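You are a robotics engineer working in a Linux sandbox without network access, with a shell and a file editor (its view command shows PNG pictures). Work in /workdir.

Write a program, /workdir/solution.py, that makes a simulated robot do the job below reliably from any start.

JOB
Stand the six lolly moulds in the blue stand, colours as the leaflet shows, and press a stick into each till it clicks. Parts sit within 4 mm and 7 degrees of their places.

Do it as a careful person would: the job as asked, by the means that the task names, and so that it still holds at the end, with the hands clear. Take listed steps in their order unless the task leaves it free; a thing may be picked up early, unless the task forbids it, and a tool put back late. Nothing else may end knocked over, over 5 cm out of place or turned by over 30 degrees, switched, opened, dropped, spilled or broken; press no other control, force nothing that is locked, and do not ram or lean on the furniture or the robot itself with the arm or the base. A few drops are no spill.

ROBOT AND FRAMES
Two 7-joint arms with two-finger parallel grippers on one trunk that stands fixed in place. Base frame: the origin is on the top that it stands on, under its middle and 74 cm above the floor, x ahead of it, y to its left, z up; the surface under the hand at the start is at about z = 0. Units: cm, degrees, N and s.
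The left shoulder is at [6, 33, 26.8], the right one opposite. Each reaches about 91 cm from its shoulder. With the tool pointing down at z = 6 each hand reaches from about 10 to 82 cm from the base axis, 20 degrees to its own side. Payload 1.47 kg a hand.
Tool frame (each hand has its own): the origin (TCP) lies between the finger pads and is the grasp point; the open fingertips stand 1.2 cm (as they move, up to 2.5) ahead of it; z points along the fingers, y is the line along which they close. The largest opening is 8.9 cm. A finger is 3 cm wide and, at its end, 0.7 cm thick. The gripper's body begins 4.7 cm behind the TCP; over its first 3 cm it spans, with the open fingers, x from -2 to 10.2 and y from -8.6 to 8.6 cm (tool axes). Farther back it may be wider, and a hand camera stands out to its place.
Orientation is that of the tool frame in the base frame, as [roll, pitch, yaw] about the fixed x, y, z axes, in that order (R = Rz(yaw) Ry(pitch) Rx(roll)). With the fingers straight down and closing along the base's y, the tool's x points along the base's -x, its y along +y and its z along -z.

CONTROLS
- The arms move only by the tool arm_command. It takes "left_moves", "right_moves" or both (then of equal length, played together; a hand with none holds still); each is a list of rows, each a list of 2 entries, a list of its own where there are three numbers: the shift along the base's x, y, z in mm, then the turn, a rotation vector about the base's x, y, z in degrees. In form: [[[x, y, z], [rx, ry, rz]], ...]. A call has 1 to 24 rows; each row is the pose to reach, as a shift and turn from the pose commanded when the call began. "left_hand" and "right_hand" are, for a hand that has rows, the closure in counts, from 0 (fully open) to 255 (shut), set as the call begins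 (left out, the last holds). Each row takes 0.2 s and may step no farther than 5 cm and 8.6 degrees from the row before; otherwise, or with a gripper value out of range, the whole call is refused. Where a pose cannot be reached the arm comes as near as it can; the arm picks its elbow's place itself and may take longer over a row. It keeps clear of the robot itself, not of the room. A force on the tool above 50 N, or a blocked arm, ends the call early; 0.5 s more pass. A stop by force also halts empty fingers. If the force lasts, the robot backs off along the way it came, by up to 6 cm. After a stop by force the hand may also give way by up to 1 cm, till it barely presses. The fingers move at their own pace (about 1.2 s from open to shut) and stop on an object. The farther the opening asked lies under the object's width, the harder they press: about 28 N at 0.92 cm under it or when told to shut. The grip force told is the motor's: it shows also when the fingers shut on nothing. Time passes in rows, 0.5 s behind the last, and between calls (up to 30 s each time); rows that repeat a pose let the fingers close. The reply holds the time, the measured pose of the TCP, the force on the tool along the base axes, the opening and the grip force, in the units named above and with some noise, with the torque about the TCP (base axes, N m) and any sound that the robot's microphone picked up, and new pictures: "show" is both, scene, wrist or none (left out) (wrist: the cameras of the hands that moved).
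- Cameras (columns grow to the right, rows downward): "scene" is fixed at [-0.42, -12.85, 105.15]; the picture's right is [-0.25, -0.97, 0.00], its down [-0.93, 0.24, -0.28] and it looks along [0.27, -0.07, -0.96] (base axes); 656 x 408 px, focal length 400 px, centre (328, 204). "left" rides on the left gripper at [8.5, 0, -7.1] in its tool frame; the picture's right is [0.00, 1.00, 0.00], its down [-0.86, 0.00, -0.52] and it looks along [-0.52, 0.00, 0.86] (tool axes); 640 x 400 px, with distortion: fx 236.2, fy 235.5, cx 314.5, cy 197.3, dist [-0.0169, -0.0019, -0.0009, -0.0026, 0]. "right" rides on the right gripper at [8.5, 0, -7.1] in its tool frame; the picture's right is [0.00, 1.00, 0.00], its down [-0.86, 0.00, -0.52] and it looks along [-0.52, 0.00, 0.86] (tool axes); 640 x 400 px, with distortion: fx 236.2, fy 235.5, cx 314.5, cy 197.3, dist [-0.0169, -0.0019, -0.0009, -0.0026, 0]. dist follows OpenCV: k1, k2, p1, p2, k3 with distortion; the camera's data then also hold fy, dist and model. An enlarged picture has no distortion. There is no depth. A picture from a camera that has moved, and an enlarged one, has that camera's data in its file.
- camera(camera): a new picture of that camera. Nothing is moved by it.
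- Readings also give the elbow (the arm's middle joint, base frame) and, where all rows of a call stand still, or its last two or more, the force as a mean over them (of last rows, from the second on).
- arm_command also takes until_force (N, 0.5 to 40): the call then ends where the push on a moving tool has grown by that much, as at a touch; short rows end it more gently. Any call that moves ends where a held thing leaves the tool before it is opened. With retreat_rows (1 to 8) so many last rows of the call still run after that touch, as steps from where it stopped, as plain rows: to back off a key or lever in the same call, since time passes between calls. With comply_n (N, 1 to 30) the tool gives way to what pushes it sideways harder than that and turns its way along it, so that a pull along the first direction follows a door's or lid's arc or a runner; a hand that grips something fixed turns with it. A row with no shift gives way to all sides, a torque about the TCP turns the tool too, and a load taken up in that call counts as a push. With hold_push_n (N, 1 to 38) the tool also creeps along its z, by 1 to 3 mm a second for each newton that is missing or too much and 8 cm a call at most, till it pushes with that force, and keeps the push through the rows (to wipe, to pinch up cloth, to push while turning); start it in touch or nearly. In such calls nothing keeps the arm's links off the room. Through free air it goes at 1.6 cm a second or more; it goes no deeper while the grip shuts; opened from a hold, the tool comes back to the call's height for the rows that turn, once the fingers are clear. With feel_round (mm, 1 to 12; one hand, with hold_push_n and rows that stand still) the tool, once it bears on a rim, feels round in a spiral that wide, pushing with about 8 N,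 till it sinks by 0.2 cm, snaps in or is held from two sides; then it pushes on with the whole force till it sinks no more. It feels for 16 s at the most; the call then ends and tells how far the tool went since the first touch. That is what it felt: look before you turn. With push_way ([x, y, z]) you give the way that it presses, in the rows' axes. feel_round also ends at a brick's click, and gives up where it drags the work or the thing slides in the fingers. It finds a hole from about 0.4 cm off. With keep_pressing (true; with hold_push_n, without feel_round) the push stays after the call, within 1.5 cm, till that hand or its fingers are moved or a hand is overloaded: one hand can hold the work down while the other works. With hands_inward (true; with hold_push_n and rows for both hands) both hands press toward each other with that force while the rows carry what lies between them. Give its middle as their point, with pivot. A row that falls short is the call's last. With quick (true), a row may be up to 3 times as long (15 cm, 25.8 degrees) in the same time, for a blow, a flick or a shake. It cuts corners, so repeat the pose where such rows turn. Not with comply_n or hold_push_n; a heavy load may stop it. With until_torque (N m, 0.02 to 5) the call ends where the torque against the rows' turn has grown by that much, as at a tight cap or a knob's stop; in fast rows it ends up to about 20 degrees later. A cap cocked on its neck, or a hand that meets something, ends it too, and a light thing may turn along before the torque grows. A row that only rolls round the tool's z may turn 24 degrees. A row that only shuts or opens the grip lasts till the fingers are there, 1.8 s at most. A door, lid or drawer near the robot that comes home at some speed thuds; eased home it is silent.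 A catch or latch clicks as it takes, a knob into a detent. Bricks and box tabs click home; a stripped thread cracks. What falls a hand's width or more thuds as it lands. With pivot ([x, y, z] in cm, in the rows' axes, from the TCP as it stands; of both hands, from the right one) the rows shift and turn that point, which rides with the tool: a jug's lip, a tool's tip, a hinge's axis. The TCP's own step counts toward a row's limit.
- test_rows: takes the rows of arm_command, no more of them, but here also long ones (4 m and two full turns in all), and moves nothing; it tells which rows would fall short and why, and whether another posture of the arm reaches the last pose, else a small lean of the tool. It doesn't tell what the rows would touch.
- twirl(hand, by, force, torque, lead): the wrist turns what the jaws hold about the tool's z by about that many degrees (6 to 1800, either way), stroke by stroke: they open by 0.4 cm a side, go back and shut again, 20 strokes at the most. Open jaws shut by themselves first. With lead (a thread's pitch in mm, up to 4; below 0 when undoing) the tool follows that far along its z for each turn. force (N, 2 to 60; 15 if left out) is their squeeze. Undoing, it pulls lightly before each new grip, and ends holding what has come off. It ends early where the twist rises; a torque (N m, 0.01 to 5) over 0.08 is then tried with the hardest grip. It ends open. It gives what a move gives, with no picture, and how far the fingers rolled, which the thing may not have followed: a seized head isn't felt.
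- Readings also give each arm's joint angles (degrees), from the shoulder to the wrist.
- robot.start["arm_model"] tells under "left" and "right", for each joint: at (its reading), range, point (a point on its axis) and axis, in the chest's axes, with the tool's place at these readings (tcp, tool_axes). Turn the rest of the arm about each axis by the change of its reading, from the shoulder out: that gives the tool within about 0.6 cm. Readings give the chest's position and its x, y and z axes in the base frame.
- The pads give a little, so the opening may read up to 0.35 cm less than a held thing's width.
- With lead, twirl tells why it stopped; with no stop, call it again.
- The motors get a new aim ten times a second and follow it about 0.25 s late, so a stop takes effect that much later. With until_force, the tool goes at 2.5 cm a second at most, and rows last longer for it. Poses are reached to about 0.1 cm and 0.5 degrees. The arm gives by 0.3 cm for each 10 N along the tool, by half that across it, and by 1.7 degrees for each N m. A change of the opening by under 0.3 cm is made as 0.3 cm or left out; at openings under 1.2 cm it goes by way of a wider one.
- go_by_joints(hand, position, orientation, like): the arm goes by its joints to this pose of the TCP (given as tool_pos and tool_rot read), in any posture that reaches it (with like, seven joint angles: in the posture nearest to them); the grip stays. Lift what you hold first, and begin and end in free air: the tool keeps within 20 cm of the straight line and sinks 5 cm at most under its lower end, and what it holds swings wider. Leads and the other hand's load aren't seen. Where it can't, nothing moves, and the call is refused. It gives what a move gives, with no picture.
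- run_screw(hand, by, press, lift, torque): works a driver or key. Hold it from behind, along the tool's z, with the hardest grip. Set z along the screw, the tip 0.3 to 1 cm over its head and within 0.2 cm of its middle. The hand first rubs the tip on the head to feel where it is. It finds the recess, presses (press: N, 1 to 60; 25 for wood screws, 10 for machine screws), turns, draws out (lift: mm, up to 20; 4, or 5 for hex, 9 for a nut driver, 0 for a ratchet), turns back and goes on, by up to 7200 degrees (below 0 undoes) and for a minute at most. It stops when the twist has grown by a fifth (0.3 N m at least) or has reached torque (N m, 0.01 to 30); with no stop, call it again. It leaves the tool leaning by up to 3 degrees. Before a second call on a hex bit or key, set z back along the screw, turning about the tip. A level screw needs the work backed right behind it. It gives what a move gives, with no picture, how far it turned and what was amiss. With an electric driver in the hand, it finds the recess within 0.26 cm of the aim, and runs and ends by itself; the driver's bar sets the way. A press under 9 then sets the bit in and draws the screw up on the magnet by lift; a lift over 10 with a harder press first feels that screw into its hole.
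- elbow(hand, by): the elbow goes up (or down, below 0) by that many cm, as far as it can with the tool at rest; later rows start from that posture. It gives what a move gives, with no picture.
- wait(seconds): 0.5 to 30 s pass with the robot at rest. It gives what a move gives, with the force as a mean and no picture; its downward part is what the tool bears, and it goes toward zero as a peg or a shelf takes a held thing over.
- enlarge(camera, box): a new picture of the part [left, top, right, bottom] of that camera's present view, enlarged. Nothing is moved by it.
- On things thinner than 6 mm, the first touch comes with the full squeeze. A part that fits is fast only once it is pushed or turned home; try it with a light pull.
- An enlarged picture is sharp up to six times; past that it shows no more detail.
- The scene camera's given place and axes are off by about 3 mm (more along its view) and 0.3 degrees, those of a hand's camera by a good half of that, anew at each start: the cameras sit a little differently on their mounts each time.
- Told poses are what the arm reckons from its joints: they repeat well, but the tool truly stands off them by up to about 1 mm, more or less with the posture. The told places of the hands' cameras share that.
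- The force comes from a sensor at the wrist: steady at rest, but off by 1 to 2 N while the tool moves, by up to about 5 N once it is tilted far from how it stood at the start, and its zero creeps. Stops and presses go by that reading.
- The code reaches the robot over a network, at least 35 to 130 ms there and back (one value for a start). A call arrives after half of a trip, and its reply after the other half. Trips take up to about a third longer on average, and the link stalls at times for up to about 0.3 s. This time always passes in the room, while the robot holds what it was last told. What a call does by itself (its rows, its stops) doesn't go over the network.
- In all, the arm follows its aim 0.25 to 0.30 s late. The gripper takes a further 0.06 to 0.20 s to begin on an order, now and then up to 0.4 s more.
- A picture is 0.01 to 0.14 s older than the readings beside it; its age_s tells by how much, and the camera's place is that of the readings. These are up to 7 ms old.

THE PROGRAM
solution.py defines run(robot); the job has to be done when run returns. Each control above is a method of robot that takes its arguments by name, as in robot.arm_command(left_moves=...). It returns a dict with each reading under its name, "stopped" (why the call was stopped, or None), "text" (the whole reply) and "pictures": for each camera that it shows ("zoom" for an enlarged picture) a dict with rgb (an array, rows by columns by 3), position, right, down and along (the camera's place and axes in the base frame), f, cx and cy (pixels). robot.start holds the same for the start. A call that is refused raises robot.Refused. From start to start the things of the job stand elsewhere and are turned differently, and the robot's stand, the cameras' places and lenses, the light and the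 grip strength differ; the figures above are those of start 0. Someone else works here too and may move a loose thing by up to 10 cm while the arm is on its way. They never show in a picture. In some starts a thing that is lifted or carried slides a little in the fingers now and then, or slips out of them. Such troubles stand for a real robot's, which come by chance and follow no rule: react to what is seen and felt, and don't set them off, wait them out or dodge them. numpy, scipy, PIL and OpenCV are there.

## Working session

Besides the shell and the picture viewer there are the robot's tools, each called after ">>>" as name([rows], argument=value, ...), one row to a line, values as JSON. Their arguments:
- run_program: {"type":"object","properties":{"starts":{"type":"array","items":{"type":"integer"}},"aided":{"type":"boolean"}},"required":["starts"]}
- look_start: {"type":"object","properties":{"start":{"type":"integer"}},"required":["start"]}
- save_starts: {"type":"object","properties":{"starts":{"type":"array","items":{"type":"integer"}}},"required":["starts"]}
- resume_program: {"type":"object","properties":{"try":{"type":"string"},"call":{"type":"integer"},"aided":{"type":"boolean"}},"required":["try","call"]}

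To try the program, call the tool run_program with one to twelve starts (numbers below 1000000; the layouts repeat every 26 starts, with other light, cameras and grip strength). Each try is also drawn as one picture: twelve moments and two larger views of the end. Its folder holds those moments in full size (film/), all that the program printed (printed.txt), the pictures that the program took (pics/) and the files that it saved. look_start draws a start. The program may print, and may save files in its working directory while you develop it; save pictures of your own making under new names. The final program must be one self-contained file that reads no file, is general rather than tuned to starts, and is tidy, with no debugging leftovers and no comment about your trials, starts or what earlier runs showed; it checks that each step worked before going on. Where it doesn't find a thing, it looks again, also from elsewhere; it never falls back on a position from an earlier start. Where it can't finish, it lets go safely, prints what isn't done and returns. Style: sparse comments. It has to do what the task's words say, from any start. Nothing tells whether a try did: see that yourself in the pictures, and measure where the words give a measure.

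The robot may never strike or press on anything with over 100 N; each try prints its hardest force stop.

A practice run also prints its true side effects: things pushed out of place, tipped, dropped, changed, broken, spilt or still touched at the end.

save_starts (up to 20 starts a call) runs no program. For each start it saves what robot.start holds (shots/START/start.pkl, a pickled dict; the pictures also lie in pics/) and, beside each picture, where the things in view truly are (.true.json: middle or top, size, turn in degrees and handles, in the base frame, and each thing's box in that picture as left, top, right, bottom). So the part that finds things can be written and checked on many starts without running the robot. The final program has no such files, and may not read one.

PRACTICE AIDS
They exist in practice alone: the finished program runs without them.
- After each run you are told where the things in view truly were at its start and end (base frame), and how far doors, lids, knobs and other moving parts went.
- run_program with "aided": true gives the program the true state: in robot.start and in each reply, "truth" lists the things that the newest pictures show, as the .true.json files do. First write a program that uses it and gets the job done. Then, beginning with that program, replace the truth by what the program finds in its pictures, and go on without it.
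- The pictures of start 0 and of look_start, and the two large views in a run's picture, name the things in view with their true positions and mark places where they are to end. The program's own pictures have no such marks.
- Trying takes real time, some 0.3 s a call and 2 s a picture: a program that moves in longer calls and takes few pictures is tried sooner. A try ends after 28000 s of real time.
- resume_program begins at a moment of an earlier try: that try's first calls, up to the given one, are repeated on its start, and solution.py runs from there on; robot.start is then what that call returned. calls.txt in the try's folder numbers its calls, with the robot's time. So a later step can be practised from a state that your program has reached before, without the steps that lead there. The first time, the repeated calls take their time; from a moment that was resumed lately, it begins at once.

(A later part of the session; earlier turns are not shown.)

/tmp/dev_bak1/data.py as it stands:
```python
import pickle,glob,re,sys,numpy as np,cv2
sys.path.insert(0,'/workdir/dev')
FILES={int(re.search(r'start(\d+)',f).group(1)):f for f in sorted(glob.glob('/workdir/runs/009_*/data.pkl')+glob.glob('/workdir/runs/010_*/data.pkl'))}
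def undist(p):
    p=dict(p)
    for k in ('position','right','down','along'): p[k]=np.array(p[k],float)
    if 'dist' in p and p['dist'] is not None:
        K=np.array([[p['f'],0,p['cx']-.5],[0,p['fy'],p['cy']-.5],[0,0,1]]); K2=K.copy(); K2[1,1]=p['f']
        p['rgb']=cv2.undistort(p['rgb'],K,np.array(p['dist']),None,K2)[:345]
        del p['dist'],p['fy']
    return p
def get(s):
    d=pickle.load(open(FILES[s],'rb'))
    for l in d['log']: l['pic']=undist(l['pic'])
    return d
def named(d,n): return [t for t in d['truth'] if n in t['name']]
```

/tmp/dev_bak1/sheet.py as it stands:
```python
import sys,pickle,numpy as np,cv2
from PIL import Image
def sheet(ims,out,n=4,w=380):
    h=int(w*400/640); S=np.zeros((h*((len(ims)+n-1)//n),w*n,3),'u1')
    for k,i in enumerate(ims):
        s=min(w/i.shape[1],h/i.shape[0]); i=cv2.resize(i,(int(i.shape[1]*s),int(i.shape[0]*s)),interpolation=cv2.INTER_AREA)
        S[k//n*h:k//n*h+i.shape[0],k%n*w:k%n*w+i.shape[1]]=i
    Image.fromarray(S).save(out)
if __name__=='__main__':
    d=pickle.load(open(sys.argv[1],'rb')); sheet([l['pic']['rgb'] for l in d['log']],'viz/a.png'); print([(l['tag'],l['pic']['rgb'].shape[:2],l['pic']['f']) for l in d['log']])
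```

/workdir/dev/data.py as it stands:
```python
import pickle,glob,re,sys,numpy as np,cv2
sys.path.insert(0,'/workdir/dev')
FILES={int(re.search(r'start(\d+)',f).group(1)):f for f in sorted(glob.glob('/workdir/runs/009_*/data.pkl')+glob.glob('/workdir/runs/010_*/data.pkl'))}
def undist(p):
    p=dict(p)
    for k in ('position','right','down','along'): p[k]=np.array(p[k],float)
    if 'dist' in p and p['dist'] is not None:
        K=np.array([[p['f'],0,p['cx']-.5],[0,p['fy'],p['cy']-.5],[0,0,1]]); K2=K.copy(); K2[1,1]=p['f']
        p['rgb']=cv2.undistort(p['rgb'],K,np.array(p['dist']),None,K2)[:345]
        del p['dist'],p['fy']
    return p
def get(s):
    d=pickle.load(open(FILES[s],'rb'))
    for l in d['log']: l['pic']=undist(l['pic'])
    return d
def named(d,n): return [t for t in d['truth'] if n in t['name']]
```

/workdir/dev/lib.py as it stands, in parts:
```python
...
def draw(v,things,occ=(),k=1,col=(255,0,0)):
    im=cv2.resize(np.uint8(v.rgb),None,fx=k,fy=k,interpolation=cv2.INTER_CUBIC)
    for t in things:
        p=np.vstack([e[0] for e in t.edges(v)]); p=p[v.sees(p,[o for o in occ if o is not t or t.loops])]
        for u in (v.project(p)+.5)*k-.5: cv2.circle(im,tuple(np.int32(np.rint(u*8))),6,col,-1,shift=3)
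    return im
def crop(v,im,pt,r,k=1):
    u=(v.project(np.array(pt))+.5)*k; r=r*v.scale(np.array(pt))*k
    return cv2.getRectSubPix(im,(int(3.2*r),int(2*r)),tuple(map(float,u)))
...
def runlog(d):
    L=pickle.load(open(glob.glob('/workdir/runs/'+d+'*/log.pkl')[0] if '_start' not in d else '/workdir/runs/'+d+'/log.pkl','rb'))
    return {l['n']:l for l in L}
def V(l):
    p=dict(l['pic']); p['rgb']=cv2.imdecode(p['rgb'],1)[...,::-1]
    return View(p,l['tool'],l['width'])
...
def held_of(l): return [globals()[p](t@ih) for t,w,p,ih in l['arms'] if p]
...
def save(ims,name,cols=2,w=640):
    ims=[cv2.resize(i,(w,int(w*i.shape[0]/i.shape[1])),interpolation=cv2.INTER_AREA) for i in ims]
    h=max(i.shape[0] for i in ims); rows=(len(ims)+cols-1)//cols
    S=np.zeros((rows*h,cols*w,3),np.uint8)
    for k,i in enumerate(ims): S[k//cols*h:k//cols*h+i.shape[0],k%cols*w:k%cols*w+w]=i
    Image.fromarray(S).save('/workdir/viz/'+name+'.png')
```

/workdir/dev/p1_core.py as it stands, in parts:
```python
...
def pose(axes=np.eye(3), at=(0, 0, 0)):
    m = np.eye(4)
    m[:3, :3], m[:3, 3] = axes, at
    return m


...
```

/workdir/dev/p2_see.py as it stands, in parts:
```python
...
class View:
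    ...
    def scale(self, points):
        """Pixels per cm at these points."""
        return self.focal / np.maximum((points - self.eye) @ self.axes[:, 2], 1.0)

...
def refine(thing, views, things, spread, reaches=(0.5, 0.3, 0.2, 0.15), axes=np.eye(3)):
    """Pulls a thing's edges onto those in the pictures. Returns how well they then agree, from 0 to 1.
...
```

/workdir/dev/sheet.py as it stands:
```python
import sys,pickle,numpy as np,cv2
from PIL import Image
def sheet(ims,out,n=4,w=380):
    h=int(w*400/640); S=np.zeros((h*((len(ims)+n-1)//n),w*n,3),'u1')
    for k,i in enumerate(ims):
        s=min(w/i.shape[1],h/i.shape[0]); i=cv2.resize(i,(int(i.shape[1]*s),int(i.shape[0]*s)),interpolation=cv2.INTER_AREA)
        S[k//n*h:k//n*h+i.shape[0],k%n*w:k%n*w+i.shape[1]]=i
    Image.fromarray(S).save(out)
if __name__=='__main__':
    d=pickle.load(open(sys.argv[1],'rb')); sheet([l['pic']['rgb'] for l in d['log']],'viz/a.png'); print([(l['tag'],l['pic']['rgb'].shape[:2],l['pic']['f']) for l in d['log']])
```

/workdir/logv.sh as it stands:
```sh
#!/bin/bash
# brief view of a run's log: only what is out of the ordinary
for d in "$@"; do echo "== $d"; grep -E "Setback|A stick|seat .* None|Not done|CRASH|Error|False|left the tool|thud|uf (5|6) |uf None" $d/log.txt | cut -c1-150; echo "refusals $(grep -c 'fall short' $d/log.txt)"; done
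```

```bash
cd /workdir; ./logv.sh runs/017_start0 runs/017_start2; sed -n '/done mould 1/,$p' runs/017_start0/log.txt | head -30 | cut -c1-220; grep elbow runs/017_start*/moves.txt | cut -c1-230 | head -20
```

```text
== runs/017_start0
Setback: there is no way to put the mould in.
Setback: there is no way to put the mould in.
Setback: there is no way to put the mould in.
Setback: there is no way to put the mould in.
Setback: there is no way to put the mould in.
Setback: there is no way to put the mould in.
Setback: there is no way to put the mould in.
Setback: there is no way to put the mould in.
Not done: the mould in the front row, middle.
Not done: the mould in the back row, right.
Not done: the mould in the front row, right.
Not done: the stick in the back row, left.
Not done: the stick in the back row, middle.
Not done: the stick in the back row, right.
Not done: the stick in the front row, left.
Not done: the stick in the front row, middle.
Not done: the stick in the front row, right.
refusals 50
== runs/017_start2
A stick went home under the full push, but no click was heard.
refusals 0
#107 ======== done mould 1 True clock 184.8
   #108 left hand would fall short: row 4.. (row 4: the arm would meet the other arm; short by 3.5 cm and 2.0 degrees; another posture of 
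#111 follow mould True (10.25 -5.50 0.03 y127 t0.1) err [ 0.05 -0.1   0.03] t0.1 sup 2.9 left 0.0 Mo0.30
#114 closed left top 3.1 open 4.9 cost 0.00 room 1.00 w 3.0 (10.19 -5.50 7.22 y-54 t179.9) j [49, 0, 34, 145, -1, 33, 31]
   #117 left hand would fall short: row 9.. (row 9: the arm would meet the other arm; short by 2.6 cm and 3.0 degrees; no clear posture re
   #118 left hand would fall short: row 7.. (row 7: the arm would meet the other arm; short by 1.2 cm and 1.0 degrees; no clear posture re
   #119 left hand would fall short: row 9.. (row 9: the arm would meet the other arm; short by 2.6 cm and 3.0 degrees; no clear posture re
   #120 left hand would fall short: row 8.. (row 8: the arm would meet the other arm; short by 2.5 cm and 10.0 degrees; another posture of
   #121 left hand would fall short: row 10.. (row 10: the arm would meet the other arm; short by 3.9 cm and 9.0 degrees; another posture o
   #122 left hand would fall short: row 8.. (row 8: the arm would meet the other arm; short by 2.5 cm and 10.0 degrees; another posture of
Setback: there is no way to put the mould in.
   #127 left uf 3 row 14 :  [] [34.95, 21.06, 7.22] [-0.1, -0.1, 0.5] w 3.0
#138 found mould [ 9.   46.99 -7.92 33.12] 
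     (21.02 6.08 0.47 y137 t0.3) s15.9 q0.37 -18.599247 
     (34.83 21.07 -0.05 y-0 t0.2) s16.2 q0.35 79.42146 
     (32.27 4.10 0.42 y89 t0.1) s13.7 q0.41 -18.11305
#141 follow mould True (34.90 21.12 -0.04 y0 t0.2) err [ 0.01 -0.07 -0.04] t0.2 sup 7.6 left 0.0 Mo0.33
#144 closed left top 3.1 open 4.9 cost 0.00 room 1.00 w 3.05 (34.93 21.18 7.18 y0 t179.5) j [55, -15, -36, 159, -16, 33, 33]
   #146 left hand would fall short: row 13.. (row 13: the arm would meet the other arm; short by 3.3 cm and 3.0 degrees; no clear posture 
   #147 left hand would fall short: row 13.. (row 13: the arm would meet the other arm; short by 3.4 cm and 2.0 degrees; no clear posture 
   #148 left hand would fall short: row 13.. (row 13: the arm would meet the other arm; short by 3.1 cm and 2.0 degrees; no clear posture 
   #149 left hand would fall short: row 13 (row 13: the arm would meet the other arm; short by 3.2 cm and 2.0 degrees; another posture of 
   #150 left hand would fall short: row 13 (row 13: the arm would meet the other arm; short by 2.8 cm and 2.0 degrees; another posture of 
   #151 left hand would fall short: row 13 (row 13: the arm would meet the other arm; short by 2.2 cm and 1.0 degrees; another posture of 
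Setback: there is no way to put the mould in.
   #156 left uf 3 row 15 :  [] [35.01, 20.97, 7.19] [-0.3, 0.4, 0.4] w 3.05
#168 found mould [ 9.02 46.98 -7.89 32.99] 
     (20.98 6.18 0.47 y137 t0.1) s15.9 q0.37 -18.4178 
     (35.00 21.01 -0.24 y91 t0.1) s15.6 q0.37 78.97297 
     (32.27 4.12 0.40 y89 t0.1) s13.6 q0.37 -17.814217
runs/017_start0/moves.txt:#25 elbow right [34.36, -4.68, 39.05] j[48, -24, 2, 117, -9, 75, 41] like [ 50. -24.   0. 117. -10.  75.  42.] from [34.32 -4.68 39.04] clock 36.5 None
runs/017_start0/moves.txt:#43 elbow right [21.89, -53.46, 29.3] j[-42, -47, -2, 145, -10, 80, -98] like [ -44.  -47.    0.  145.   -9.   80. -100.] from [ 21.87 -53.49  29.32] clock 65.7 None
runs/017_start0/moves.txt:#116 elbow left [10.2, -5.45, 19.17] j[81, -13, 2, 137, 1, 56, 30] like [ 84. -13.   0. 137.  -0.  56.  31.] from [10.19 -5.42 19.2 ] clock 199.9 None
runs/017_start0/moves.txt:#159 elbow left [34.98, 21.01, 16.2] j[23, -26, 0, 153, 0, 53, -68] like [ 22. -26.   0. 153.   0.  53. -68.] from [34.99 21.02 16.19] clock 261.0 None
runs/017_start0/moves.txt:#169 elbow left [31.23, 14.2, 29.68] j[32, -30, 1, 133, 5, 80, 59] like [ 33. -30.   0. 133.   5.  80.  59.] from [31.23 14.19 29.67] clock 275.2 None
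runs/017_start0/moves.txt:#220 elbow left [35.01, 21.0, 16.09] j[23, -26, 0, 153, 0, 52, -68] like [ 22. -26.   0. 153.   0.  53. -68.] from [34.99 21.01 16.13] clock 352.2 None
runs/017_start0/moves.txt:#230 elbow left [31.21, 14.21, 29.69] j[32, -30, 1, 133, 5, 80, 59] like [ 34. -30.   0. 133.   4.  80.  60.] from [31.22 14.2  29.75] clock 366.4 None
runs/017_start0/moves.txt:#281 elbow left [35.01, 21.04, 16.27] j[23, -26, 0, 153, 0, 53, -67] like [ 22. -26.   0. 153.   0.  53. -67.] from [35.01 21.03 16.27] clock 441.9 None
runs/017_start0/moves.txt:#291 elbow left [31.37, 14.23, 29.69] j[32, -30, 1, 133, 5, 79, 59] like [ 33. -30.   0. 133.   4.  79.  59.] from [31.29 14.22 29.68] clock 456.2 None
runs/017_start2/moves.txt:#7 elbow left [27.19, 11.81, 39.89] j[46, -42, 1, 128, -3, 84, 17] like [ 48. -42.   0. 127.  -4.  84.  18.] from [27.2  11.8  39.95] clock 14.3 None
runs/017_start2/moves.txt:#26 elbow right [34.27, -4.72, 39.07] j[52, -24, -1, 117, -11, 76, 43] like [ 50. -24.   0. 117. -10.  75.  42.] from [34.29 -4.7  39.09] clock 38.3 None
runs/017_start2/moves.txt:#44 elbow right [52.52, -33.6, 29.33] j[3, -6, 0, 113, -9, 69, -107] like [   3.   -5.    0.  113.   -9.   69. -107.] from [ 52.55 -33.59  29.37] clock 65.8 None
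runs/017_start2/moves.txt:#285 elbow left [32.46, -11.27, 22.33] j[47, -2, -1, 134, 77, 45, 0] like [ 46.  -2.   0. 134.  77.  45.  -0.] from [ 32.47 -11.27  22.34] clock 523.3 None
runs/017_start2/moves.txt:#323 elbow left [31.95, -5.66, 20.93] j[52, -14, 0, 146, 72, 26, -12] like [ 51. -14.   0. 147.  72.  26. -13.] from [31.95 -5.65 20.92] clock 594.0 None
```

```bash
cd /workdir && sed -n '/^#10[0-9] /p;/^#11[0-9] /p;/^#12[0-3] /p;/^#14[5-9] /p' runs/017_start0/moves.txt | cut -c1-900
```

```text
#100 left 7 [31.43, -29.02, 19.98] [180.0, 0.3, -89.9] j[57, 47, 21, 56, -16, 80, -15] el[18, 11, 43] w3.05 F[0.1, -0.3, -1.0]
#102 left 4 [31.43, -28.92, 16.64] [179.8, 1.8, -89.9] j[57, 49, 21, 58, -16, 78, -15] el[18, 11, 42] w3.05 F[-0.2, -0.2, -0.7]
#103 left 19 [31.4, -29.05, 8.95] [-180.0, 1.9, -89.9] j[56, 52, 20, 64, -18, 68, -14] el[19, 10, 41] w3.05 F[0.1, -2.4, 0.3]
#104 left 17 [31.42, -29.04, 7.99] [-180.0, 2.2, -89.9] j[56, 53, 20, 64, -18, 68, -14] el[19, 10, 40] w3.05 F[0.1, 0.1, 0.6]
#105 left 1 [31.44, -28.94, 7.99] [-180.0, 2.3, -89.9] j[56, 53, 20, 65, -18, 68, -14] el[19, 10, 41] w4.91 F[-0.1, -0.1, 0.0]
#106 left 5 [31.4, -29.28, 16.96] [-180.0, 2.3, -90.0] j[58, 50, 20, 54, -16, 80, -15] el[18, 10, 42] w4.91 F[-0.2, 0.0, -0.3]
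#108 left hand would fall short: row 4, 5, 6, 7, 8, 9, 10, 11, 12, 13, 14, 15, 16 (row 4: the arm would meet the other arm; short by 3.5 cm and 2.0 degrees; another posture of the arm reaches the last pose) [[[-17.0, 10.0, 3.0], [0.0, -0.0, 1.0]], [[-43.0, 27.0, 8.0], [0.0, -1.0, 1.0]], [[-71.0, 51.0, 12.0], [0.0, -2.0, 3.0]], [[-100.0, 81.0, 16.0], [0.0, -3.0, 5.0]], [[-128.0, 116.0, 19.0], [0.0, -4.0, 8.0]], [[-152.0, 151.0, 19.0], [-0.0, -4.0, 13.0]], [[-171.0, 180.0, 16.0], [-1.0, -4.0, 17.0]], [[-184.0, 202.0, 11.0], [-1.0, -4.0, 22.0]], [[-194.0, 217.0, 4.0], [-2.0, -3.0, 27.0]], [[-201.0, 227.0, -3.0], [-2.0, -2.0, 30.0]], [[-207.0, 234.0, -10.0], [-2.0, -2.0, 34.0]], [[-212.0, 240.0, -17.0], [-2.0, -1.0, 36.0]], [[-212.0, 240.0, -37.0], [-2.0, -1.0, 36.0]], [[-212.0, 240.0, -57.0], [-2.0, -1.0, 36.0]], [[-212.0, 240.0, -77.0], [-2.0, -1.0, 36.0]], [[-212.0, 240.0, -97.0], [-2.0, 
#110 left 16 [10.19, -5.26, 15.23] [-179.9, -0.1, -53.4] j[51, -12, 32, 141, 8, 49, 24] el[3, 33, 56] w4.91 F[-0.3, 0.1, -0.2]
#112 left 2 [10.23, -5.43, 15.2] [-179.9, -0.1, -53.5] j[51, -12, 32, 141, 8, 49, 24] el[3, 33, 56] w4.91 F[-0.2, -0.2, 0.0]
#113 left 16 [10.19, -5.5, 7.21] [-179.9, -0.1, -53.5] j[50, 1, 34, 146, -1, 34, 31] el[7, 28, 56] w4.91 F[0.3, 0.0, 0.0]
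#114 left 1 [10.19, -5.5, 7.22] [-179.9, -0.1, -53.5] j[50, 1, 34, 146, -1, 34, 31] el[7, 28, 56] w3.0 F[0.1, -0.2, 0.1]
#115 left 10 [10.19, -5.42, 19.2] [-179.9, -0.1, -53.4] j[51, -16, 31, 137, 10, 57, 22] el[2, 34, 56] w3.0 F[0.1, 0.1, -1.0]
#116 elbow left [10.2, -5.45, 19.17] j[81, -13, 2, 137, 1, 56, 30] like [ 84. -13.   0. 137.  -0.  56.  31.] from [10.19 -5.42 19.2 ] clock 199.9 None
#117 left hand would fall short: row 9, 10, 11, 12, 13, 14, 15, 16, 17, 18, 19 (row 9: the arm would meet the other arm; short by 2.6 cm and 3.0 degrees; no clear posture reaches the last pose from here; it does with the tool turned by [-15.0, 0.0, 0.0] degrees about the base axes) [[[1.0, -1.0, 1.0], [-0.0, 0.0, -0.0]], [[4.0, -3.0, 7.0], [-0.0, 0.0, -2.0]], [[8.0, -5.0, 12.0], [-0.0, 0.0, -4.0]], [[14.0, -10.0, 18.0], [-0.0, 0.0, -7.0]], [[20.0, -17.0, 23.0], [-0.0, 0.0, -10.0]], [[30.0, -29.0, 27.0], [-0.0, 0.0, -13.0]], [[41.0, -49.0, 30.0], [-0.0, 0.0, -17.0]], [[55.0, -75.0, 30.0], [-0.0, 0.0, -21.0]], [[71.0, -106.0, 28.0], [-0.0, 0.0, -24.0]], [[87.0, -138.0, 25.0], [-0.0, 0.0, -27.0]], [[103.0, -168.0, 21.0], [-0.0, 0.0, -30.0]], [[117.0, -194.0, 16.0], [-0.0, 0.0, -33.0]], [[129.0, -215.0, 12.0], [-0.0, -0.0, -35.0]], [[140.0, -234.0, 8.0], [0.0, -0.0, -36.0]], [[140.0, -234.0,
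#118 left hand would fall short: row 7, 8, 9, 10, 11, 12 (row 7: the arm would meet the other arm; short by 1.2 cm and 1.0 degrees; no clear posture reaches the last pose from here; it does with the tool turned by [-15.0, 0.0, 0.0] degrees about the base axes) [[[1.0, 8.0, 4.0], [-0.0, 0.0, -1.0]], [[5.0, 23.0, 12.0], [-0.0, 0.0, -4.0]], [[9.0, 38.0, 20.0], [-0.0, 0.0, -8.0]], [[17.0, 42.0, 27.0], [-0.0, 0.0, -13.0]], [[31.0, 20.0, 30.0], [-0.0, 0.0, -18.0]], [[53.0, -32.0, 28.0], [-0.0, 0.0, -24.0]], [[80.0, -100.0, 23.0], [-0.0, 0.0, -28.0]], [[107.0, -162.0, 17.0], [-0.0, 0.0, -32.0]], [[129.0, -212.0, 11.0], [-0.0, -0.0, -35.0]], [[140.0, -234.0, -16.0], [0.0, -0.0, -36.0]], [[140.0, -234.0, -64.0], [0.0, -0.0, -36.0]], [[140.0, -234.0, -112.0], [0.0, -0.0, -36.0]]]
#119 left hand would fall short: row 9, 10, 11, 12, 13, 14, 15, 16, 17, 18, 19 (row 9: the arm would meet the other arm; short by 2.6 cm and 3.0 degrees; no clear posture reaches the last pose from here; it does with the tool turned by [-15.0, 0.0, 0.0] degrees about the base axes) [[[1.0, -1.0, 1.0], [-0.0, 0.0, -0.0]], [[4.0, -3.0, 7.0], [-0.0, 0.0, -2.0]], [[8.0, -5.0, 12.0], [-0.0, 0.0, -4.0]], [[14.0, -10.0, 18.0], [-0.0, 0.0, -7.0]], [[20.0, -17.0, 23.0], [-0.0, 0.0, -10.0]], [[30.0, -29.0, 27.0], [-0.0, 0.0, -13.0]], [[41.0, -49.0, 30.0], [-0.0, 0.0, -17.0]], [[55.0, -75.0, 30.0], [-0.0, 0.0, -21.0]], [[71.0, -106.0, 28.0], [-0.0, 0.0, -24.0]], [[87.0, -138.0, 25.0], [-0.0, 0.0, -27.0]], [[103.0, -168.0, 21.0], [-0.0, 0.0, -30.0]], [[117.0, -194.0, 16.0], [-0.0, 0.0, -33.0]], [[129.0, -215.0, 12.0], [-0.0, -0.0, -35.0]], [[140.0, -234.0, 8.0], [0.0, -0.0, -36.0]], [[140.0, -234.0,
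#120 left hand would fall short: row 8, 9, 10, 11, 12, 13, 14, 15 (row 8: the arm would meet the other arm; short by 2.5 cm and 10.0 degrees; another posture of the arm reaches the last pose) [[[3.0, -2.0, 5.0], [0.0, 0.0, 7.0]], [[7.0, -5.0, 11.0], [0.0, 0.0, 15.0]], [[13.0, -9.0, 17.0], [0.0, 0.0, 25.0]], [[20.0, -17.0, 23.0], [0.0, 0.0, 38.0]], [[30.0, -30.0, 27.0], [0.0, 1.0, 52.0]], [[42.0, -51.0, 30.0], [1.0, 1.0, 67.0]], [[58.0, -79.0, 30.0], [1.0, 1.0, 83.0]], [[75.0, -113.0, 28.0], [1.0, 0.0, 98.0]], [[92.0, -147.0, 24.0], [1.0, 0.0, 112.0]], [[109.0, -178.0, 19.0], [1.0, 0.0, 123.0]], [[123.0, -204.0, 15.0], [1.0, 0.0, 132.0]], [[135.0, -225.0, 11.0], [1.0, -0.0, 140.0]], [[141.0, -235.0, -16.0], [1.0, -0.0, 144.0]], [[141.0, -235.0, -64.0], [1.0, -0.0, 144.0]], [[141.0, -235.0, -112.0], [1.0, -0.0, 144.0]]]
#121 left hand would fall short: row 10, 11, 12, 13, 14, 15 (row 10: the arm would meet the other arm; short by 3.9 cm and 9.0 degrees; another posture of the arm reaches the last pose) [[[2.0, 10.0, 5.0], [0.0, 0.0, 7.0]], [[4.0, 21.0, 11.0], [0.0, 0.0, 15.0]], [[7.0, 32.0, 17.0], [0.0, 0.0, 25.0]], [[11.0, 41.0, 23.0], [0.0, 0.0, 38.0]], [[17.0, 42.0, 27.0], [0.0, 1.0, 52.0]], [[27.0, 27.0, 30.0], [1.0, 1.0, 67.0]], [[41.0, -4.0, 30.0], [1.0, 1.0, 83.0]], [[59.0, -48.0, 28.0], [1.0, 0.0, 98.0]], [[80.0, -97.0, 24.0], [1.0, 0.0, 112.0]], [[100.0, -144.0, 19.0], [1.0, 0.0, 123.0]], [[117.0, -185.0, 15.0], [1.0, 0.0, 132.0]], [[133.0, -219.0, 11.0], [1.0, -0.0, 140.0]], [[141.0, -235.0, -16.0], [1.0, -0.0, 144.0]], [[141.0, -235.0, -64.0], [1.0, -0.0, 144.0]], [[141.0, -235.0, -112.0], [1.0, -0.0, 144.0]]]
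#122 left hand would fall short: row 8, 9, 10, 11, 12, 13, 14, 15 (row 8: the arm would meet the other arm; short by 2.5 cm and 10.0 degrees; another posture of the arm reaches the last pose) [[[3.0, -2.0, 5.0], [0.0, 0.0, 7.0]], [[7.0, -5.0, 11.0], [0.0, 0.0, 15.0]], [[13.0, -9.0, 17.0], [0.0, 0.0, 25.0]], [[20.0, -17.0, 23.0], [0.0, 0.0, 38.0]], [[30.0, -30.0, 27.0], [0.0, 1.0, 52.0]], [[42.0, -51.0, 30.0], [1.0, 1.0, 67.0]], [[58.0, -79.0, 30.0], [1.0, 1.0, 83.0]], [[75.0, -113.0, 28.0], [1.0, 0.0, 98.0]], [[92.0, -147.0, 24.0], [1.0, 0.0, 112.0]], [[109.0, -178.0, 19.0], [1.0, 0.0, 123.0]], [[123.0, -204.0, 15.0], [1.0, 0.0, 132.0]], [[135.0, -225.0, 11.0], [1.0, -0.0, 140.0]], [[141.0, -235.0, -16.0], [1.0, -0.0, 144.0]], [[141.0, -235.0, -64.0], [1.0, -0.0, 144.0]], [[141.0, -235.0, -112.0], [1.0, -0.0, 144.0]]]
#123 left 1 [10.2, -5.45, 19.18] [179.8, 0.1, -53.5] j[81, -13, 2, 137, 1, 56, 30] el[6, 35, 56] w3.0 F[-0.1, -0.1, -0.7]
#145 left 11 [34.95, 21.09, 19.27] [179.5, -0.1, 0.3] j[53, -33, -28, 150, -17, 61, 37] el[1, 44, 54] w3.05 F[0.0, -0.2, -1.0]
#146 left hand would fall short: row 13, 14, 15 (row 13: the arm would meet the other arm; short by 3.3 cm and 3.0 degrees; no clear posture reaches the last pose from here; it does with the tool turned by [-15.0, 0.0, 0.0] degrees about the base axes) [[[13.0, -13.0, 12.0], [1.0, -1.0, -3.0]], [[28.0, -32.0, 25.0], [2.0, -2.0, -8.0]], [[42.0, -60.0, 40.0], [4.0, -3.0, -13.0]], [[55.0, -100.0, 54.0], [5.0, -4.0, -20.0]], [[62.0, -152.0, 66.0], [6.0, -5.0, -29.0]], [[58.0, -215.0, 71.0], [7.0, -5.0, -39.0]], [[43.0, -281.0, 69.0], [7.0, -5.0, -49.0]], [[19.0, -343.0, 61.0], [6.0, -5.0, -60.0]], [[-12.0, -396.0, 49.0], [5.0, -4.0, -69.0]], [[-42.0, -436.0, 36.0], [4.0, -2.0, -76.0]], [[-70.0, -467.0, 24.0], [2.0, -1.0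, -82.0]], [[-95.0, -490.0, 13.0], [1.0, -0.0, -87.0]], [[-107.0, -501.0, -16.0], [-0.0, 0.0, -90.0]], [[-107.0, -501.0, -64.0], [-0.0, 0.0, -90.0]], [[-107.0, -501.0, -112.0]
#147 left hand would fall short: row 13, 14, 15 (row 13: the arm would meet the other arm; short by 3.4 cm and 2.0 degrees; no clear posture reaches the last pose from here; it does with the tool turned by [-15.0, 0.0, 0.0] degrees about the base axes) [[[2.0, -8.0, 12.0], [1.0, -1.0, -3.0]], [[4.0, -21.0, 25.0], [2.0, -2.0, -8.0]], [[5.0, -40.0, 40.0], [4.0, -3.0, -13.0]], [[5.0, -68.0, 54.0], [5.0, -4.0, -20.0]], [[4.0, -108.0, 66.0], [6.0, -5.0, -29.0]], [[1.0, -160.0, 71.0], [7.0, -5.0, -39.0]], [[-6.0, -221.0, 69.0], [7.0, -5.0, -49.0]], [[-19.0, -287.0, 61.0], [6.0, -5.0, -60.0]], [[-36.0, -350.0, 49.0], [5.0, -4.0, -69.0]], [[-56.0, -405.0, 36.0], [4.0, -2.0, -76.0]], [[-77.0, -448.0, 24.0], [2.0, -1.0, -82.0]], [[-97.0, -484.0, 13.0], [1.0, -0.0, -87.0]], [[-107.0, -501.0, -16.0], [-0.0, 0.0, -90.0]], [[-107.0, -501.0, -64.0], [-0.0, 0.0, -90.0]], [[-107.0, -501.0, -112.0], [-0.0
#148 left hand would fall short: row 13, 14, 15 (row 13: the arm would meet the other arm; short by 3.1 cm and 2.0 degrees; no clear posture reaches the last pose from here; it does with the tool turned by [-15.0, 0.0, 0.0] degrees about the base axes) [[[-9.0, -4.0, 12.0], [1.0, -1.0, -3.0]], [[-19.0, -10.0, 25.0], [2.0, -2.0, -8.0]], [[-32.0, -20.0, 40.0], [4.0, -3.0, -13.0]], [[-44.0, -37.0, 54.0], [5.0, -4.0, -20.0]], [[-53.0, -64.0, 66.0], [6.0, -5.0, -29.0]], [[-57.0, -105.0, 71.0], [7.0, -5.0, -39.0]], [[-56.0, -162.0, 69.0], [7.0, -5.0, -49.0]], [[-56.0, -232.0, 61.0], [6.0, -5.0, -60.0]], [[-60.0, -305.0, 49.0], [5.0, -4.0, -69.0]], [[-70.0, -373.0, 36.0], [4.0, -2.0, -76.0]], [[-84.0, -430.0, 24.0], [2.0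, -1.0, -82.0]], [[-98.0, -478.0, 13.0], [1.0, -0.0, -87.0]], [[-107.0, -501.0, -16.0], [-0.0, 0.0, -90.0]], [[-107.0, -501.0, -64.0], [-0.0, 0.0, -90.0]], [[-107.0, -501.0, -11
#149 left hand would fall short: row 13 (row 13: the arm would meet the other arm; short by 3.2 cm and 2.0 degrees; another posture of the arm reaches the last pose) [[[13.0, -13.0, 12.0], [1.0, -1.0, 5.0]], [[28.0, -32.0, 25.0], [2.0, -2.0, 11.0]], [[42.0, -60.0, 40.0], [3.0, -4.0, 19.0]], [[55.0, -100.0, 54.0], [3.0, -6.0, 27.0]], [[61.0, -152.0, 65.0], [3.0, -7.0, 36.0]], [[58.0, -215.0, 71.0], [2.0, -8.0, 45.0]], [[43.0, -281.0, 69.0], [1.0, -9.0, 55.0]], [[18.0, -343.0, 61.0], [-1.0, -8.0, 63.0]], [[-12.0, -395.0, 49.0], [-1.0, -6.0, 71.0]], [[-43.0, -436.0, 36.0], [-1.0, -4.0, 78.0]], [[-70.0, -467.0, 24.0], [-1.0, -2.0, 83.0]], [[-95.0, -490.0, 13.0], [-0.0, -1.0, 88.0]], [[-107.0, -500.0, -16.0], [0.0, -0.0, 90.0]], [[-107.0, -500.0, -64.0], [0.0, -0.0, 90.0]], [[-107.0, -500.0, -112.0], [0.0, -0.0, 90.0]]]
```

```bash
cd /workdir && grep -B12 -A3 "A stick went" runs/017_start2/log.txt | cut -c1-200; grep -E "uf (12|25|39)" runs/017_start2/log.txt | cut -c1-200; ls runs/017_start0/film | head -20
```

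```text
#183 closed right top 1.2 open 2.8 cost 0.00 room 1.00 w 1.2 (66.94 -37.42 9.87 y-45 t177.9) j [-3, 34, 0, 91, -2, 53, 43]
#187 held right top d [-0.04 -0.01  0.13] [-0.2 -1.4 -0.1] err [-0.19 -0.14 -0.33] t-0.9 1 St0.47
#187 stand True (40.58 -20.48 0.06 y35 t0.1) St0.49
#187 seat mould 1 [0.01 0.02 0.  ] err [-0.01  0.08  0.06] t0.1 Mo0.36
#187 aim 1 (38.53 -17.50 12.15 y35 t178.7) 
   #190 right uf 4 row 11 :  [] [38.59, -17.47, 12.46] [-0.3, -0.2, 0.9] w 1.2
   #191 right uf 12 row 10 :  [] [38.85, -17.3, 12.42] [-0.5, -0.2, 1.3] w 1.2
   #192 right uf 25 row 15 :  [] [39.02, -17.21, 12.33] [0.1, -0.2, 2.5] w 1.2
   #193 right uf 39 row 20 :  [] [39.14, -17.15, 12.27] [-1.6, -0.6, 3.7] w 1.2
   #194 right uf 39 row 18 :  [] [39.21, -17.15, 12.29] [-2.4, -1.2, 4.5] w 1.2
#197 stand True (40.61 -20.47 0.07 y35 t0.1) St0.52
#197 seat stick 1 [-0.09 -0.06  0.01] err [-0.   -0.03 -0.03] t0.0 St0.51
A stick went home under the full push, but no click was heard.
#197 ======== done stick 1 True clock 375.0
#200 follow stick True (56.35 -26.97 6.65 y135 t2.3) err [-0.04 -0.   -0.2 ] t2.3 sup 17.5 left 0.0 St0.68 St0.47 St0.56
#203 closed right top 1.2 open 2.8 cost 0.00 room 1.00 w 1.2 (56.25 -26.81 9.89 y-45 t177.6) j [0, 16, 7, 118, -6, 44, 57]
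   #174 right uf 12 row 7 :  ['heard: snap'] [32.64, -21.79, 11.86] [-1.3, -0.5, 0.9] w 1.2
   #191 right uf 12 row 10 :  [] [38.85, -17.3, 12.42] [-0.5, -0.2, 1.3] w 1.2
   #192 right uf 25 row 15 :  [] [39.02, -17.21, 12.33] [0.1, -0.2, 2.5] w 1.2
   #193 right uf 39 row 20 :  [] [39.14, -17.15, 12.27] [-1.6, -0.6, 3.7] w 1.2
   #194 right uf 39 row 18 :  [] [39.21, -17.15, 12.29] [-2.4, -1.2, 4.5] w 1.2
   #211 right uf 12 row 8 :  ['heard: snap'] [44.28, -13.48, 11.79] [-0.8, 0.1, 1.1] w 1.2
   #249 left uf 12 row 12 :  ['heard: snap'] [37.15, -27.48, 12.34] [-1.3, -0.8, 1.0] w 1.2
   #292 left uf 12 row 13 :  ['heard: snap'] [42.79, -23.34, 12.07] [-0.5, -0.4, 0.8] w 1.2
   #330 left uf 12 row 13 :  ['heard: snap'] [48.61, -19.17, 12.01] [0.4, 0.1, 0.9] w 1.2
00_0s.png
01_32s.png
02_59s.png
03_78s.png
04_111s.png
05_141s.png
06_182s.png
07_229s.png
08_286s.png
09_344s.png
10_434s.png
11_533s.png
```

```bash
cd /workdir && sed -n '/^#18[3-9] /p;/^#19[0-7] /p' runs/017_start2/moves.txt | cut -c1-200; echo; sed -n '/^#17[1-6] /p;/^#20[89] /p;/^#21[0-3] /p' runs/017_start2/moves.txt | cut -c1-200; ls runs/017_start2; grep -nE "^ *(18[89]|19[0-5])\b" runs/017_start2/calls.txt | cut -c1-300; grep -E "seat stick" runs/017_start2/log.txt
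```

```text
#183 right 1 [66.94, -37.42, 9.87] [179.3, -2.0, -45.1] j[-4, 34, 0, 92, -2, 53, 43] el[27, -34, 48] w1.2 F[0.7, 0.4, 2.8]
#184 right 10 [66.89, -37.37, 21.1] [179.2, -1.9, -45.1] j[-4, 28, 0, 83, -2, 69, 42] el[24, -34, 50] w1.2 F[-0.1, 0.2, -0.2]
#186 right 15 [38.51, -17.48, 24.05] [-179.8, -0.3, 35.7] j[11, -22, 13, 136, 6, 65, -15] el[0, -33, 56] w1.2 F[-0.3, 0.1, 0.2]
#188 right 4 [38.46, -17.53, 20.62] [179.9, -1.2, 35.1] j[11, -22, 13, 142, 6, 58, -14] el[0, -33, 56] w1.2 F[-0.2, 0.1, 0.4]
#189 right 19 [38.54, -17.47, 12.92] [-179.6, -1.4, 35.1] j[11, -14, 14, 149, 6, 43, -14] el[4, -32, 57] w1.2 F[-0.2, 0.2, 0.1]
#190 right 17 [38.59, -17.47, 12.46] [-179.6, -1.4, 35.1] j[11, -13, 14, 149, 6, 42, -14] el[4, -32, 57] w1.2 F[-0.3, -0.2, 0.9]
#191 right 20 [38.85, -17.3, 12.42] [-179.7, -2.5, 35.1] j[11, -13, 14, 150, 6, 41, -14] el[4, -32, 57] w1.2 F[-0.5, -0.2, 1.3]
#192 right 20 [39.02, -17.21, 12.33] [-179.7, -2.9, 35.2] j[12, -13, 14, 150, 6, 40, -14] el[4, -32, 56] w1.2 F[0.1, -0.2, 2.5]
#193 right 20 [39.14, -17.15, 12.27] [-179.8, -2.9, 35.2] j[12, -12, 14, 149, 6, 40, -14] el[5, -32, 56] w1.2 F[-1.6, -0.6, 3.7]
#194 right 20 [39.21, -17.15, 12.29] [-179.8, -2.8, 35.2] j[11, -12, 14, 149, 6, 40, -14] el[5, -32, 56] w1.2 F[-2.4, -1.2, 4.5]
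#195 right 1 [39.18, -17.16, 12.29] [-179.8, -2.9, 35.2] j[11, -12, 14, 149, 6, 40, -14] el[4, -32, 56] w2.79 F[-0.7, 0.1, 0.9]
#196 right 5 [38.84, -17.44, 21.32] [-179.8, -3.0, 35.2] j[12, -22, 12, 142, 6, 58, -15] el[0, -33, 56] w2.79 F[-0.4, 0.0, 0.6]

#171 right 4 [32.75, -21.74, 20.73] [-179.9, -1.7, 35.4] j[11, -38, 10, 153, 8, 62, -19] el[-8, -35, 53] w1.2 F[-0.4, 0.0, 0.1]
#172 right 19 [32.74, -21.71, 13.01] [-179.9, -1.7, 35.4] j[12, -30, 12, 162, 9, 46, -19] el[-4, -34, 55] w1.2 F[-0.2, 0.2, 0.4]
#173 right 17 [32.67, -21.76, 11.99] [-179.9, -1.6, 35.4] j[12, -28, 12, 163, 9, 44, -19] el[-3, -34, 55] w1.2 F[-1.1, -0.4, 1.5]
#174 right 20 [32.64, -21.79, 11.86] [-179.9, -1.2, 35.4] j[12, -28, 12, 162, 8, 44, -19] el[-3, -34, 55] w1.2 F[-1.3, -0.5, 0.9]
#175 right 1 [32.69, -21.67, 11.85] [-180.0, -1.6, 35.4] j[12, -28, 12, 163, 9, 44, -19] el[-3, -34, 55] w2.79 F[-0.3, 0.1, 0.2]
#176 right 5 [32.54, -21.86, 20.89] [179.9, -1.7, 35.3] j[12, -38, 10, 153, 7, 63, -19] el[-8, -35, 53] w2.79 F[-0.5, 0.1, -0.1]
#208 right 4 [44.21, -13.56, 20.38] [-180.0, -1.5, 34.7] j[10, -8, 17, 129, 3, 56, -10] el[7, -31, 56] w1.2 F[-0.4, 0.2, 0.3]
#209 right 19 [44.27, -13.44, 12.66] [-180.0, -1.5, 34.7] j[10, 0, 17, 136, 0, 43, -8] el[11, -31, 56] w1.2 F[-0.4, -0.2, 0.3]
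#210 right 17 [44.27, -13.44, 11.91] [180.0, -1.6, 34.7] j[10, 1, 17, 136, 0, 42, -8] el[11, -31, 56] w1.2 F[-0.8, 0.1, 1.1]
#211 right 20 [44.28, -13.48, 11.79] [-180.0, -1.5, 34.7] j[10, 1, 17, 136, 0, 42, -8] el[11, -30, 56] w1.2 F[-0.8, 0.1, 1.1]
#212 right 1 [44.28, -13.52, 11.77] [-179.8, -1.8, 34.7] j[10, 1, 17, 136, 0, 41, -8] el[11, -31, 56] w2.79 F[-0.4, 0.1, 0.5]
#213 right 5 [44.04, -13.57, 20.81] [-179.8, -1.9, 34.7] j[10, -8, 16, 130, 3, 57, -10] el[6, -31, 56] w2.79 F[-0.3, 0.3, 0.2]
calls.txt
film
film.png
log.pkl
log.txt
moves.txt
pics
printed.txt
solution.py
188:188 349.3 s arm_command
189:189 353.8 s arm_command
190:190 356.5 s arm_command
191:191 359.1 s arm_command
192:192 362.6 s arm_command
193:193 367.3 s arm_command
194:194 371.4 s arm_command
195:195 373.4 s arm_command
#177 seat stick 0 [ 0.05 -0.03 -0.02] err [-0.01 -0.03  0.07] t0.1 St0.38
#197 seat stick 1 [-0.09 -0.06  0.01] err [-0.   -0.03 -0.03] t0.0 St0.51
#214 seat stick 2 [ 0.05 -0.05 -0.02] err [-0.05 -0.05  0.03] t0.1 St0.51
#252 seat stick 3 [ 0.06  0.03 -0.02] err [-0.05 -0.07  0.18] t0.1 St0.38
#295 seat stick 4 [ 0.04  0.01 -0.02] err [-0.01  0.02  0.22] t0.1 St0.59
#333 seat stick 5 [ 0.02  0.03 -0.02] err [-0.   -0.06  0.2 ] t0.1 St0.59
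```

```bash
cd /workdir && for r in 015_start1 016_start3 016_start4 017_start2; do echo == $r; grep -E "held (right|left) top.* St|aim [0-9]|uf (4|12) |seat mould" runs/$r/log.txt | grep -A4 "held.* St" | grep -v "^--" | sed 's/row [0-9]* ://' | cut -c1-125; done
```

```text
== 015_start1
#165 held right top d [ 0.03  0.02 -0.04] [ 0.2 -1.5 -0.2] err [-0.05 -0.01  0.05] t0.6 1 St0.63
#165 aim 0 (43.38 -30.08 12.03 y28 t178.5) Mo0.48
   #168 right uf 4   [] [43.39, -30.08, 12.05] [-0.3, -0.7, 0.9] w 1.21
   #169 right uf 12   ['heard: snap'] [43.39, -30.1, 11.93] [-0.9, -0.7, 1.1] w 1.21
#360 held right top d [ 0.07 -0.03  0.02] [-0.1 -1.5  0.3] err [-0.09 -0.02 -0.04] t-0.3 1 St0.57
#360 aim 1 (37.01 -33.52 12.10 y28 t178.4) Mo0.42
   #363 right uf 4   [] [37.05, -33.53, 12.03] [-0.9, -1.1, 0.7] w 1.21
   #364 right uf 12   ['heard: snap'] [37.01, -33.57, 11.93] [-0.8, -1.2, 0.5] w 1.21
#514 held right top d [0.13 0.02 0.05] [-0.2 -2.4 -0. ] err [-0.06 -0.05 -0.01] t0.3 1 St0.60
#514 aim 2 (30.70 -36.82 12.13 y28 t178.0) Mo0.40
   #517 right uf 4   [] [30.68, -36.88, 12.09] [-1.1, -1.7, 0.7] w 1.21
   #518 right uf 12   ['heard: snap'] [30.66, -36.85, 12.0] [-0.7, -1.5, -0.3] w 1.21
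#563 held right top d [ 0.12 -0.   -0.08] [-0.1 -2.  -0.3] err [-0.11 -0.01 -0.01] t0.7 1 St0.64
#563 aim 3 (39.96 -23.70 12.02 y28 t178.2) Mo0.45
   #566 right uf 4   [] [39.95, -23.74, 12.02] [-0.9, -1.5, 0.6] w 1.21
   #567 right uf 12   ['heard: snap'] [39.94, -23.75, 11.87] [-1.1, -1.4, 0.3] w 1.21
#613 held right top d [ 0.03 -0.02  0.01] [-0.3 -1.3 -0.1] err [ 0.02 -0.04  0.02] t0.2 1 St0.60
#613 aim 4 (33.60 -27.10 12.09 y27 t178.6) Mo0.42
   #616 right uf 4   [] [33.64, -27.08, 12.09] [-0.9, -1.3, 0.8] w 1.21
   #617 right uf 12   ['heard: snap'] [33.65, -27.11, 11.98] [-1.5, -1.4, 0.8] w 1.21
== 016_start3
#169 held right top d [ 0.06  0.02 -0.03] [-0.1 -1.8  0.1] err [-0.12 -0.02 -0.19] t-0.2 1 St0.52
#169 aim 0 (30.68 -23.14 11.98 y-8 t178.4) Mo0.40
   #172 right uf 4   [] [30.66, -23.09, 11.92] [-0.3, -0.4, 1.4] w 1.2
   #173 right uf 12   ['heard: snap'] [30.63, -23.1, 11.79] [-0.6, -0.5, 1.2] w 1.2
#185 held right top d [0.05 0.   0.05] [-0.  -1.1 -0. ] err [-0.12 -0.04 -0.24] t-0.7 1 St0.53
#185 aim 1 (37.87 -23.95 12.07 y-8 t179.1) Mo0.36
   #189 right uf 12   ['heard: snap'] [37.84, -23.91, 11.84] [-0.5, -0.5, 1.2] w 1.2
#229 held right top d [0.04 0.   0.02] [-0.1 -0.5  0. ] err [-0.01 -0.06 -0.07] t-1.2 1 St0.55
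#229 aim 2 (45.00 -24.79 12.02 y-7 t179.5) Mo0.38
   #232 right uf 4   [] [45.05, -24.76, 12.01] [-0.1, -0.3, 1.1] w 1.2
   #233 right uf 12   ['heard: snap'] [45.07, -24.8, 11.91] [-0.4, -0.4, 1.5] w 1.2
#274 held right top d [-0.01  0.   -0.11] [ 0.  -1.2 -0. ] err [-0.06 -0.06 -0.09] t-0.8 1 St0.50
#274 aim 3 (29.89 -30.21 11.95 y-8 t178.8) Mo0.39
   #277 right uf 4   [] [29.92, -30.16, 11.91] [0.0, 0.1, 1.2] w 1.2
   #278 right uf 12   ['heard: snap'] [29.94, -30.2, 11.83] [0.0, 0.0, 1.1] w 1.2
#359 held right top d [-0.12 -0.04  0.31] [ 0.2 -2.3 -0.1] err [ 0.04 -0.01 -0.05] t-0.0 1 St0.43
#359 aim 4 (37.09 -31.15 12.37 y-7 t177.8) Mo0.37
   #363 right uf 12   ['heard: snap'] [37.11, -31.13, 12.14] [0.2, -0.1, 1.0] w 1.2
#486 held right top d [ 0.02 -0.01 -0.04] [ 0.1 -0.3  0.2] err [-0.02  0.04 -0.08] t-0.7 1 St0.57
#486 aim 5 (44.05 -31.98 12.00 y-7 t179.7) Mo0.40
   #489 right uf 4   [] [44.06, -31.95, 11.98] [0.2, -0.3, 0.8] w 1.2
   #490 right uf 12   ['heard: snap'] [44.06, -31.96, 11.87] [0.0, -0.3, 0.7] w 1.2
== 016_start4
#190 held right top d [0.12 0.02 0.01] [-0.3 -1.2  0.2] err [ 0.05 -0.   -0.06] t-0.9 1 St0.64
#190 aim 0 (35.05 -15.06 12.00 y95 t179.0) Mo0.48
   #193 right uf 4   [] [35.07, -15.07, 12.03] [0.2, 0.0, 0.9] w 1.2
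   #194 right uf 12   ['heard: snap'] [35.13, -15.09, 11.93] [-0.3, 0.2, 0.9] w 1.2
#207 held right top d [ 0.01  0.02 -0.01] [-0.  -0.9  0.1] err [0.02 0.02 0.03] t-1.0 1 St0.58
#207 aim 1 (35.80 -22.27 12.05 y95 t179.0) Mo0.43
   #210 right uf 4   [] [35.87, -22.25, 12.11] [0.1, -0.2, 1.3] w 1.2
   #211 right uf 12   ['heard: snap'] [35.81, -22.25, 11.99] [-0.2, -0.1, 1.0] w 1.2
#256 held right top d [ 0.04  0.02 -0.17] [-0.3 -1.2  0.3] err [-0.03  0.03 -0.02] t0.4 1 St0.60
#256 aim 2 (36.33 -29.36 12.71 y-85 t178.9) Mo0.47
   #259 right uf 4   [] [36.35, -29.37, 12.67] [0.0, 0.3, 1.2] w 1.2
   #260 right uf 12   ['heard: snap'] [36.35, -29.36, 12.56] [0.6, -0.1, 1.1] w 1.2
#286 held left top d [-0.02  0.   -0.02] [ 0.  -2.1 -0.1] err [-0.05  0.15 -0.15] t-0.2 1 St0.58
#286 aim 3 (27.94 -15.85 12.10 y-84 t178.4) Mo0.40
   #290 left uf 12   ['heard: snap'] [28.0, -15.79, 11.85] [-0.5, 0.7, 1.1] w 1.2
#335 held right top d [ 0.01  0.02 -0.04] [ 0.  -0.9  0.3] err [ 0.03 -0.04 -0.13] t-0.8 1 St0.60
#335 aim 4 (28.53 -22.90 12.04 y94 t179.0) Mo0.46
   #339 right uf 12   ['heard: snap'] [28.59, -22.89, 11.81] [0.8, -0.8, 1.3] w 1.2
#424 held right top d [-0.03 -0.01  0.05] [-0.4  0.4  0.1] err [ 0.01  0.02 -0.18] t-1.3 1 St0.55
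#424 aim 5 (29.21 -30.02 12.12 y95 t179.4) Mo0.47
   #428 right uf 12   ['heard: snap'] [29.29, -29.99, 11.9] [0.3, 0.2, 1.3] w 1.2
== 017_start2
#170 held right top d [0.04 0.   0.14] [-0.1 -1.9 -0.2] err [-0.2  -0.11 -0.28] t0.2 1 St0.46
#170 seat mould 0 [ 0.06 -0.   -0.  ] err [ 0.01 -0.01  0.09] t0.4 Mo0.37
#170 aim 0 (32.71 -21.72 12.19 y36 t178.5) 
   #173 right uf 4   [] [32.67, -21.76, 11.99] [-1.1, -0.4, 1.5] w 1.2
   #174 right uf 12   ['heard: snap'] [32.64, -21.79, 11.86] [-1.3, -0.5, 0.9] w 1.2
#187 held right top d [-0.04 -0.01  0.13] [-0.2 -1.4 -0.1] err [-0.19 -0.14 -0.33] t-0.9 1 St0.47
#187 seat mould 1 [0.01 0.02 0.  ] err [-0.01  0.08  0.06] t0.1 Mo0.36
#187 aim 1 (38.53 -17.50 12.15 y35 t178.7) 
   #190 right uf 4   [] [38.59, -17.47, 12.46] [-0.3, -0.2, 0.9] w 1.2
   #191 right uf 12   [] [38.85, -17.3, 12.42] [-0.5, -0.2, 1.3] w 1.2
#207 held right top d [ 0.26  0.01 -0.06] [ 0.1 -2.  -0.1] err [-0.08 -0.06 -0.06] t0.3 1 St0.54
#207 seat mould 2 [ 0.04 -0.04 -0.  ] err [-0.07  0.06  0.04] t0.3 Mo0.31
#207 aim 2 (44.25 -13.48 11.92 y35 t178.3) 
   #210 right uf 4   [] [44.27, -13.44, 11.91] [-0.8, 0.1, 1.1] w 1.2
   #211 right uf 12   ['heard: snap'] [44.28, -13.48, 11.79] [-0.8, 0.1, 1.1] w 1.2
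#245 held left top d [ 0.02 -0.03  0.07] [-0.  -3.1  0.1] err [-0.12 -0.06  0.06] t0.9 1 St0.61
#245 seat mould 3 [ 0.09 -0.01 -0.01] err [-0.07  0.06  0.11] t0.5 Mo0.41
#245 aim 3 (37.22 -27.37 12.37 y35 t170.6) 
   #248 left uf 4   [] [37.16, -27.42, 12.43] [-0.5, -0.8, 1.3] w 1.2
   #249 left uf 12   ['heard: snap'] [37.15, -27.48, 12.34] [-1.3, -0.8, 1.0] w 1.2
#288 held left top d [-0.04 -0.   -0.01] [ 0.3 -2.5 -0. ] err [-0.11 -0.06  0.14] t0.5 1 St0.54
#288 seat mould 4 [ 0.06  0.03 -0.01] err [-0.03 -0.02  0.2 ] t0.4 Mo0.37
#288 aim 4 (42.82 -23.25 12.14 y36 t177.7) 
   #291 left uf 4   [] [42.82, -23.33, 12.2] [-0.1, 0.0, 1.1] w 1.2
   #292 left uf 12   ['heard: snap'] [42.79, -23.34, 12.07] [-0.5, -0.4, 0.8] w 1.2
#326 held left top d [0.03 0.03 0.02] [ 0.4 -1.4 -0.1] err [-0.07 -0.03  0.06] t-0.5 1 St0.58
#326 seat mould 5 [ 0.04  0.   -0.  ] err [0.04 0.04 0.21] t0.3 Mo0.41
#326 aim 5 (48.62 -19.13 12.18 y35 t178.7) 
   #329 left uf 4   [] [48.64, -19.19, 12.16] [0.0, -0.1, 1.5] w 1.2
   #330 left uf 12   ['heard: snap'] [48.61, -19.17, 12.01] [0.4, 0.1, 0.9] w 1.2
```

```bash
cd /workdir && cat > /tmp/a1.py <<'E'
exec(open('/workdir/dev/lib.py').read())
ims=[]
for r,n in (('017_start2',187),('017_start2',170),('016_start3',185),('016_start4',190)):
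    L=runlog(r); l=L[n]; v=V(l)
    nxt=L[min(k for k in L if k>n)]
    p=held_of(l)[0]
    q=refine(p,[v],[],(0.6,0.12,0.6,1.5,12,2),(0.6,0.35,0.2,0.1,0.07),l['tool'][:3,:3])
    print(r,n,q,v.size,v.focal,v.scale(p.middle),(inv(l['tool'])@p.pose)[:3,3])
    ims.append(crop(v,draw(v,[p],k=3),p.pose[:3,3],3.2,3))
save(ims,'a',2,760)
E
python3 /tmp/a1.py
```

```text
017_start2 187 0.4733043419468001 [640 397] 287.4 21.58941058285755 [-0.12  0.    3.34]
017_start2 170 0.457393315688241 [640 397] 271.1 20.358298584485926 [-0.08  0.    3.37]
016_start3 185 0.5272434176316251 [640 397] 283.9 21.47929765649307 [-0.02  0.01  3.28]
016_start4 190 0.631021260488018 [640 397] 370.8 28.73862072920969 [0.06 0.04 3.19]
```

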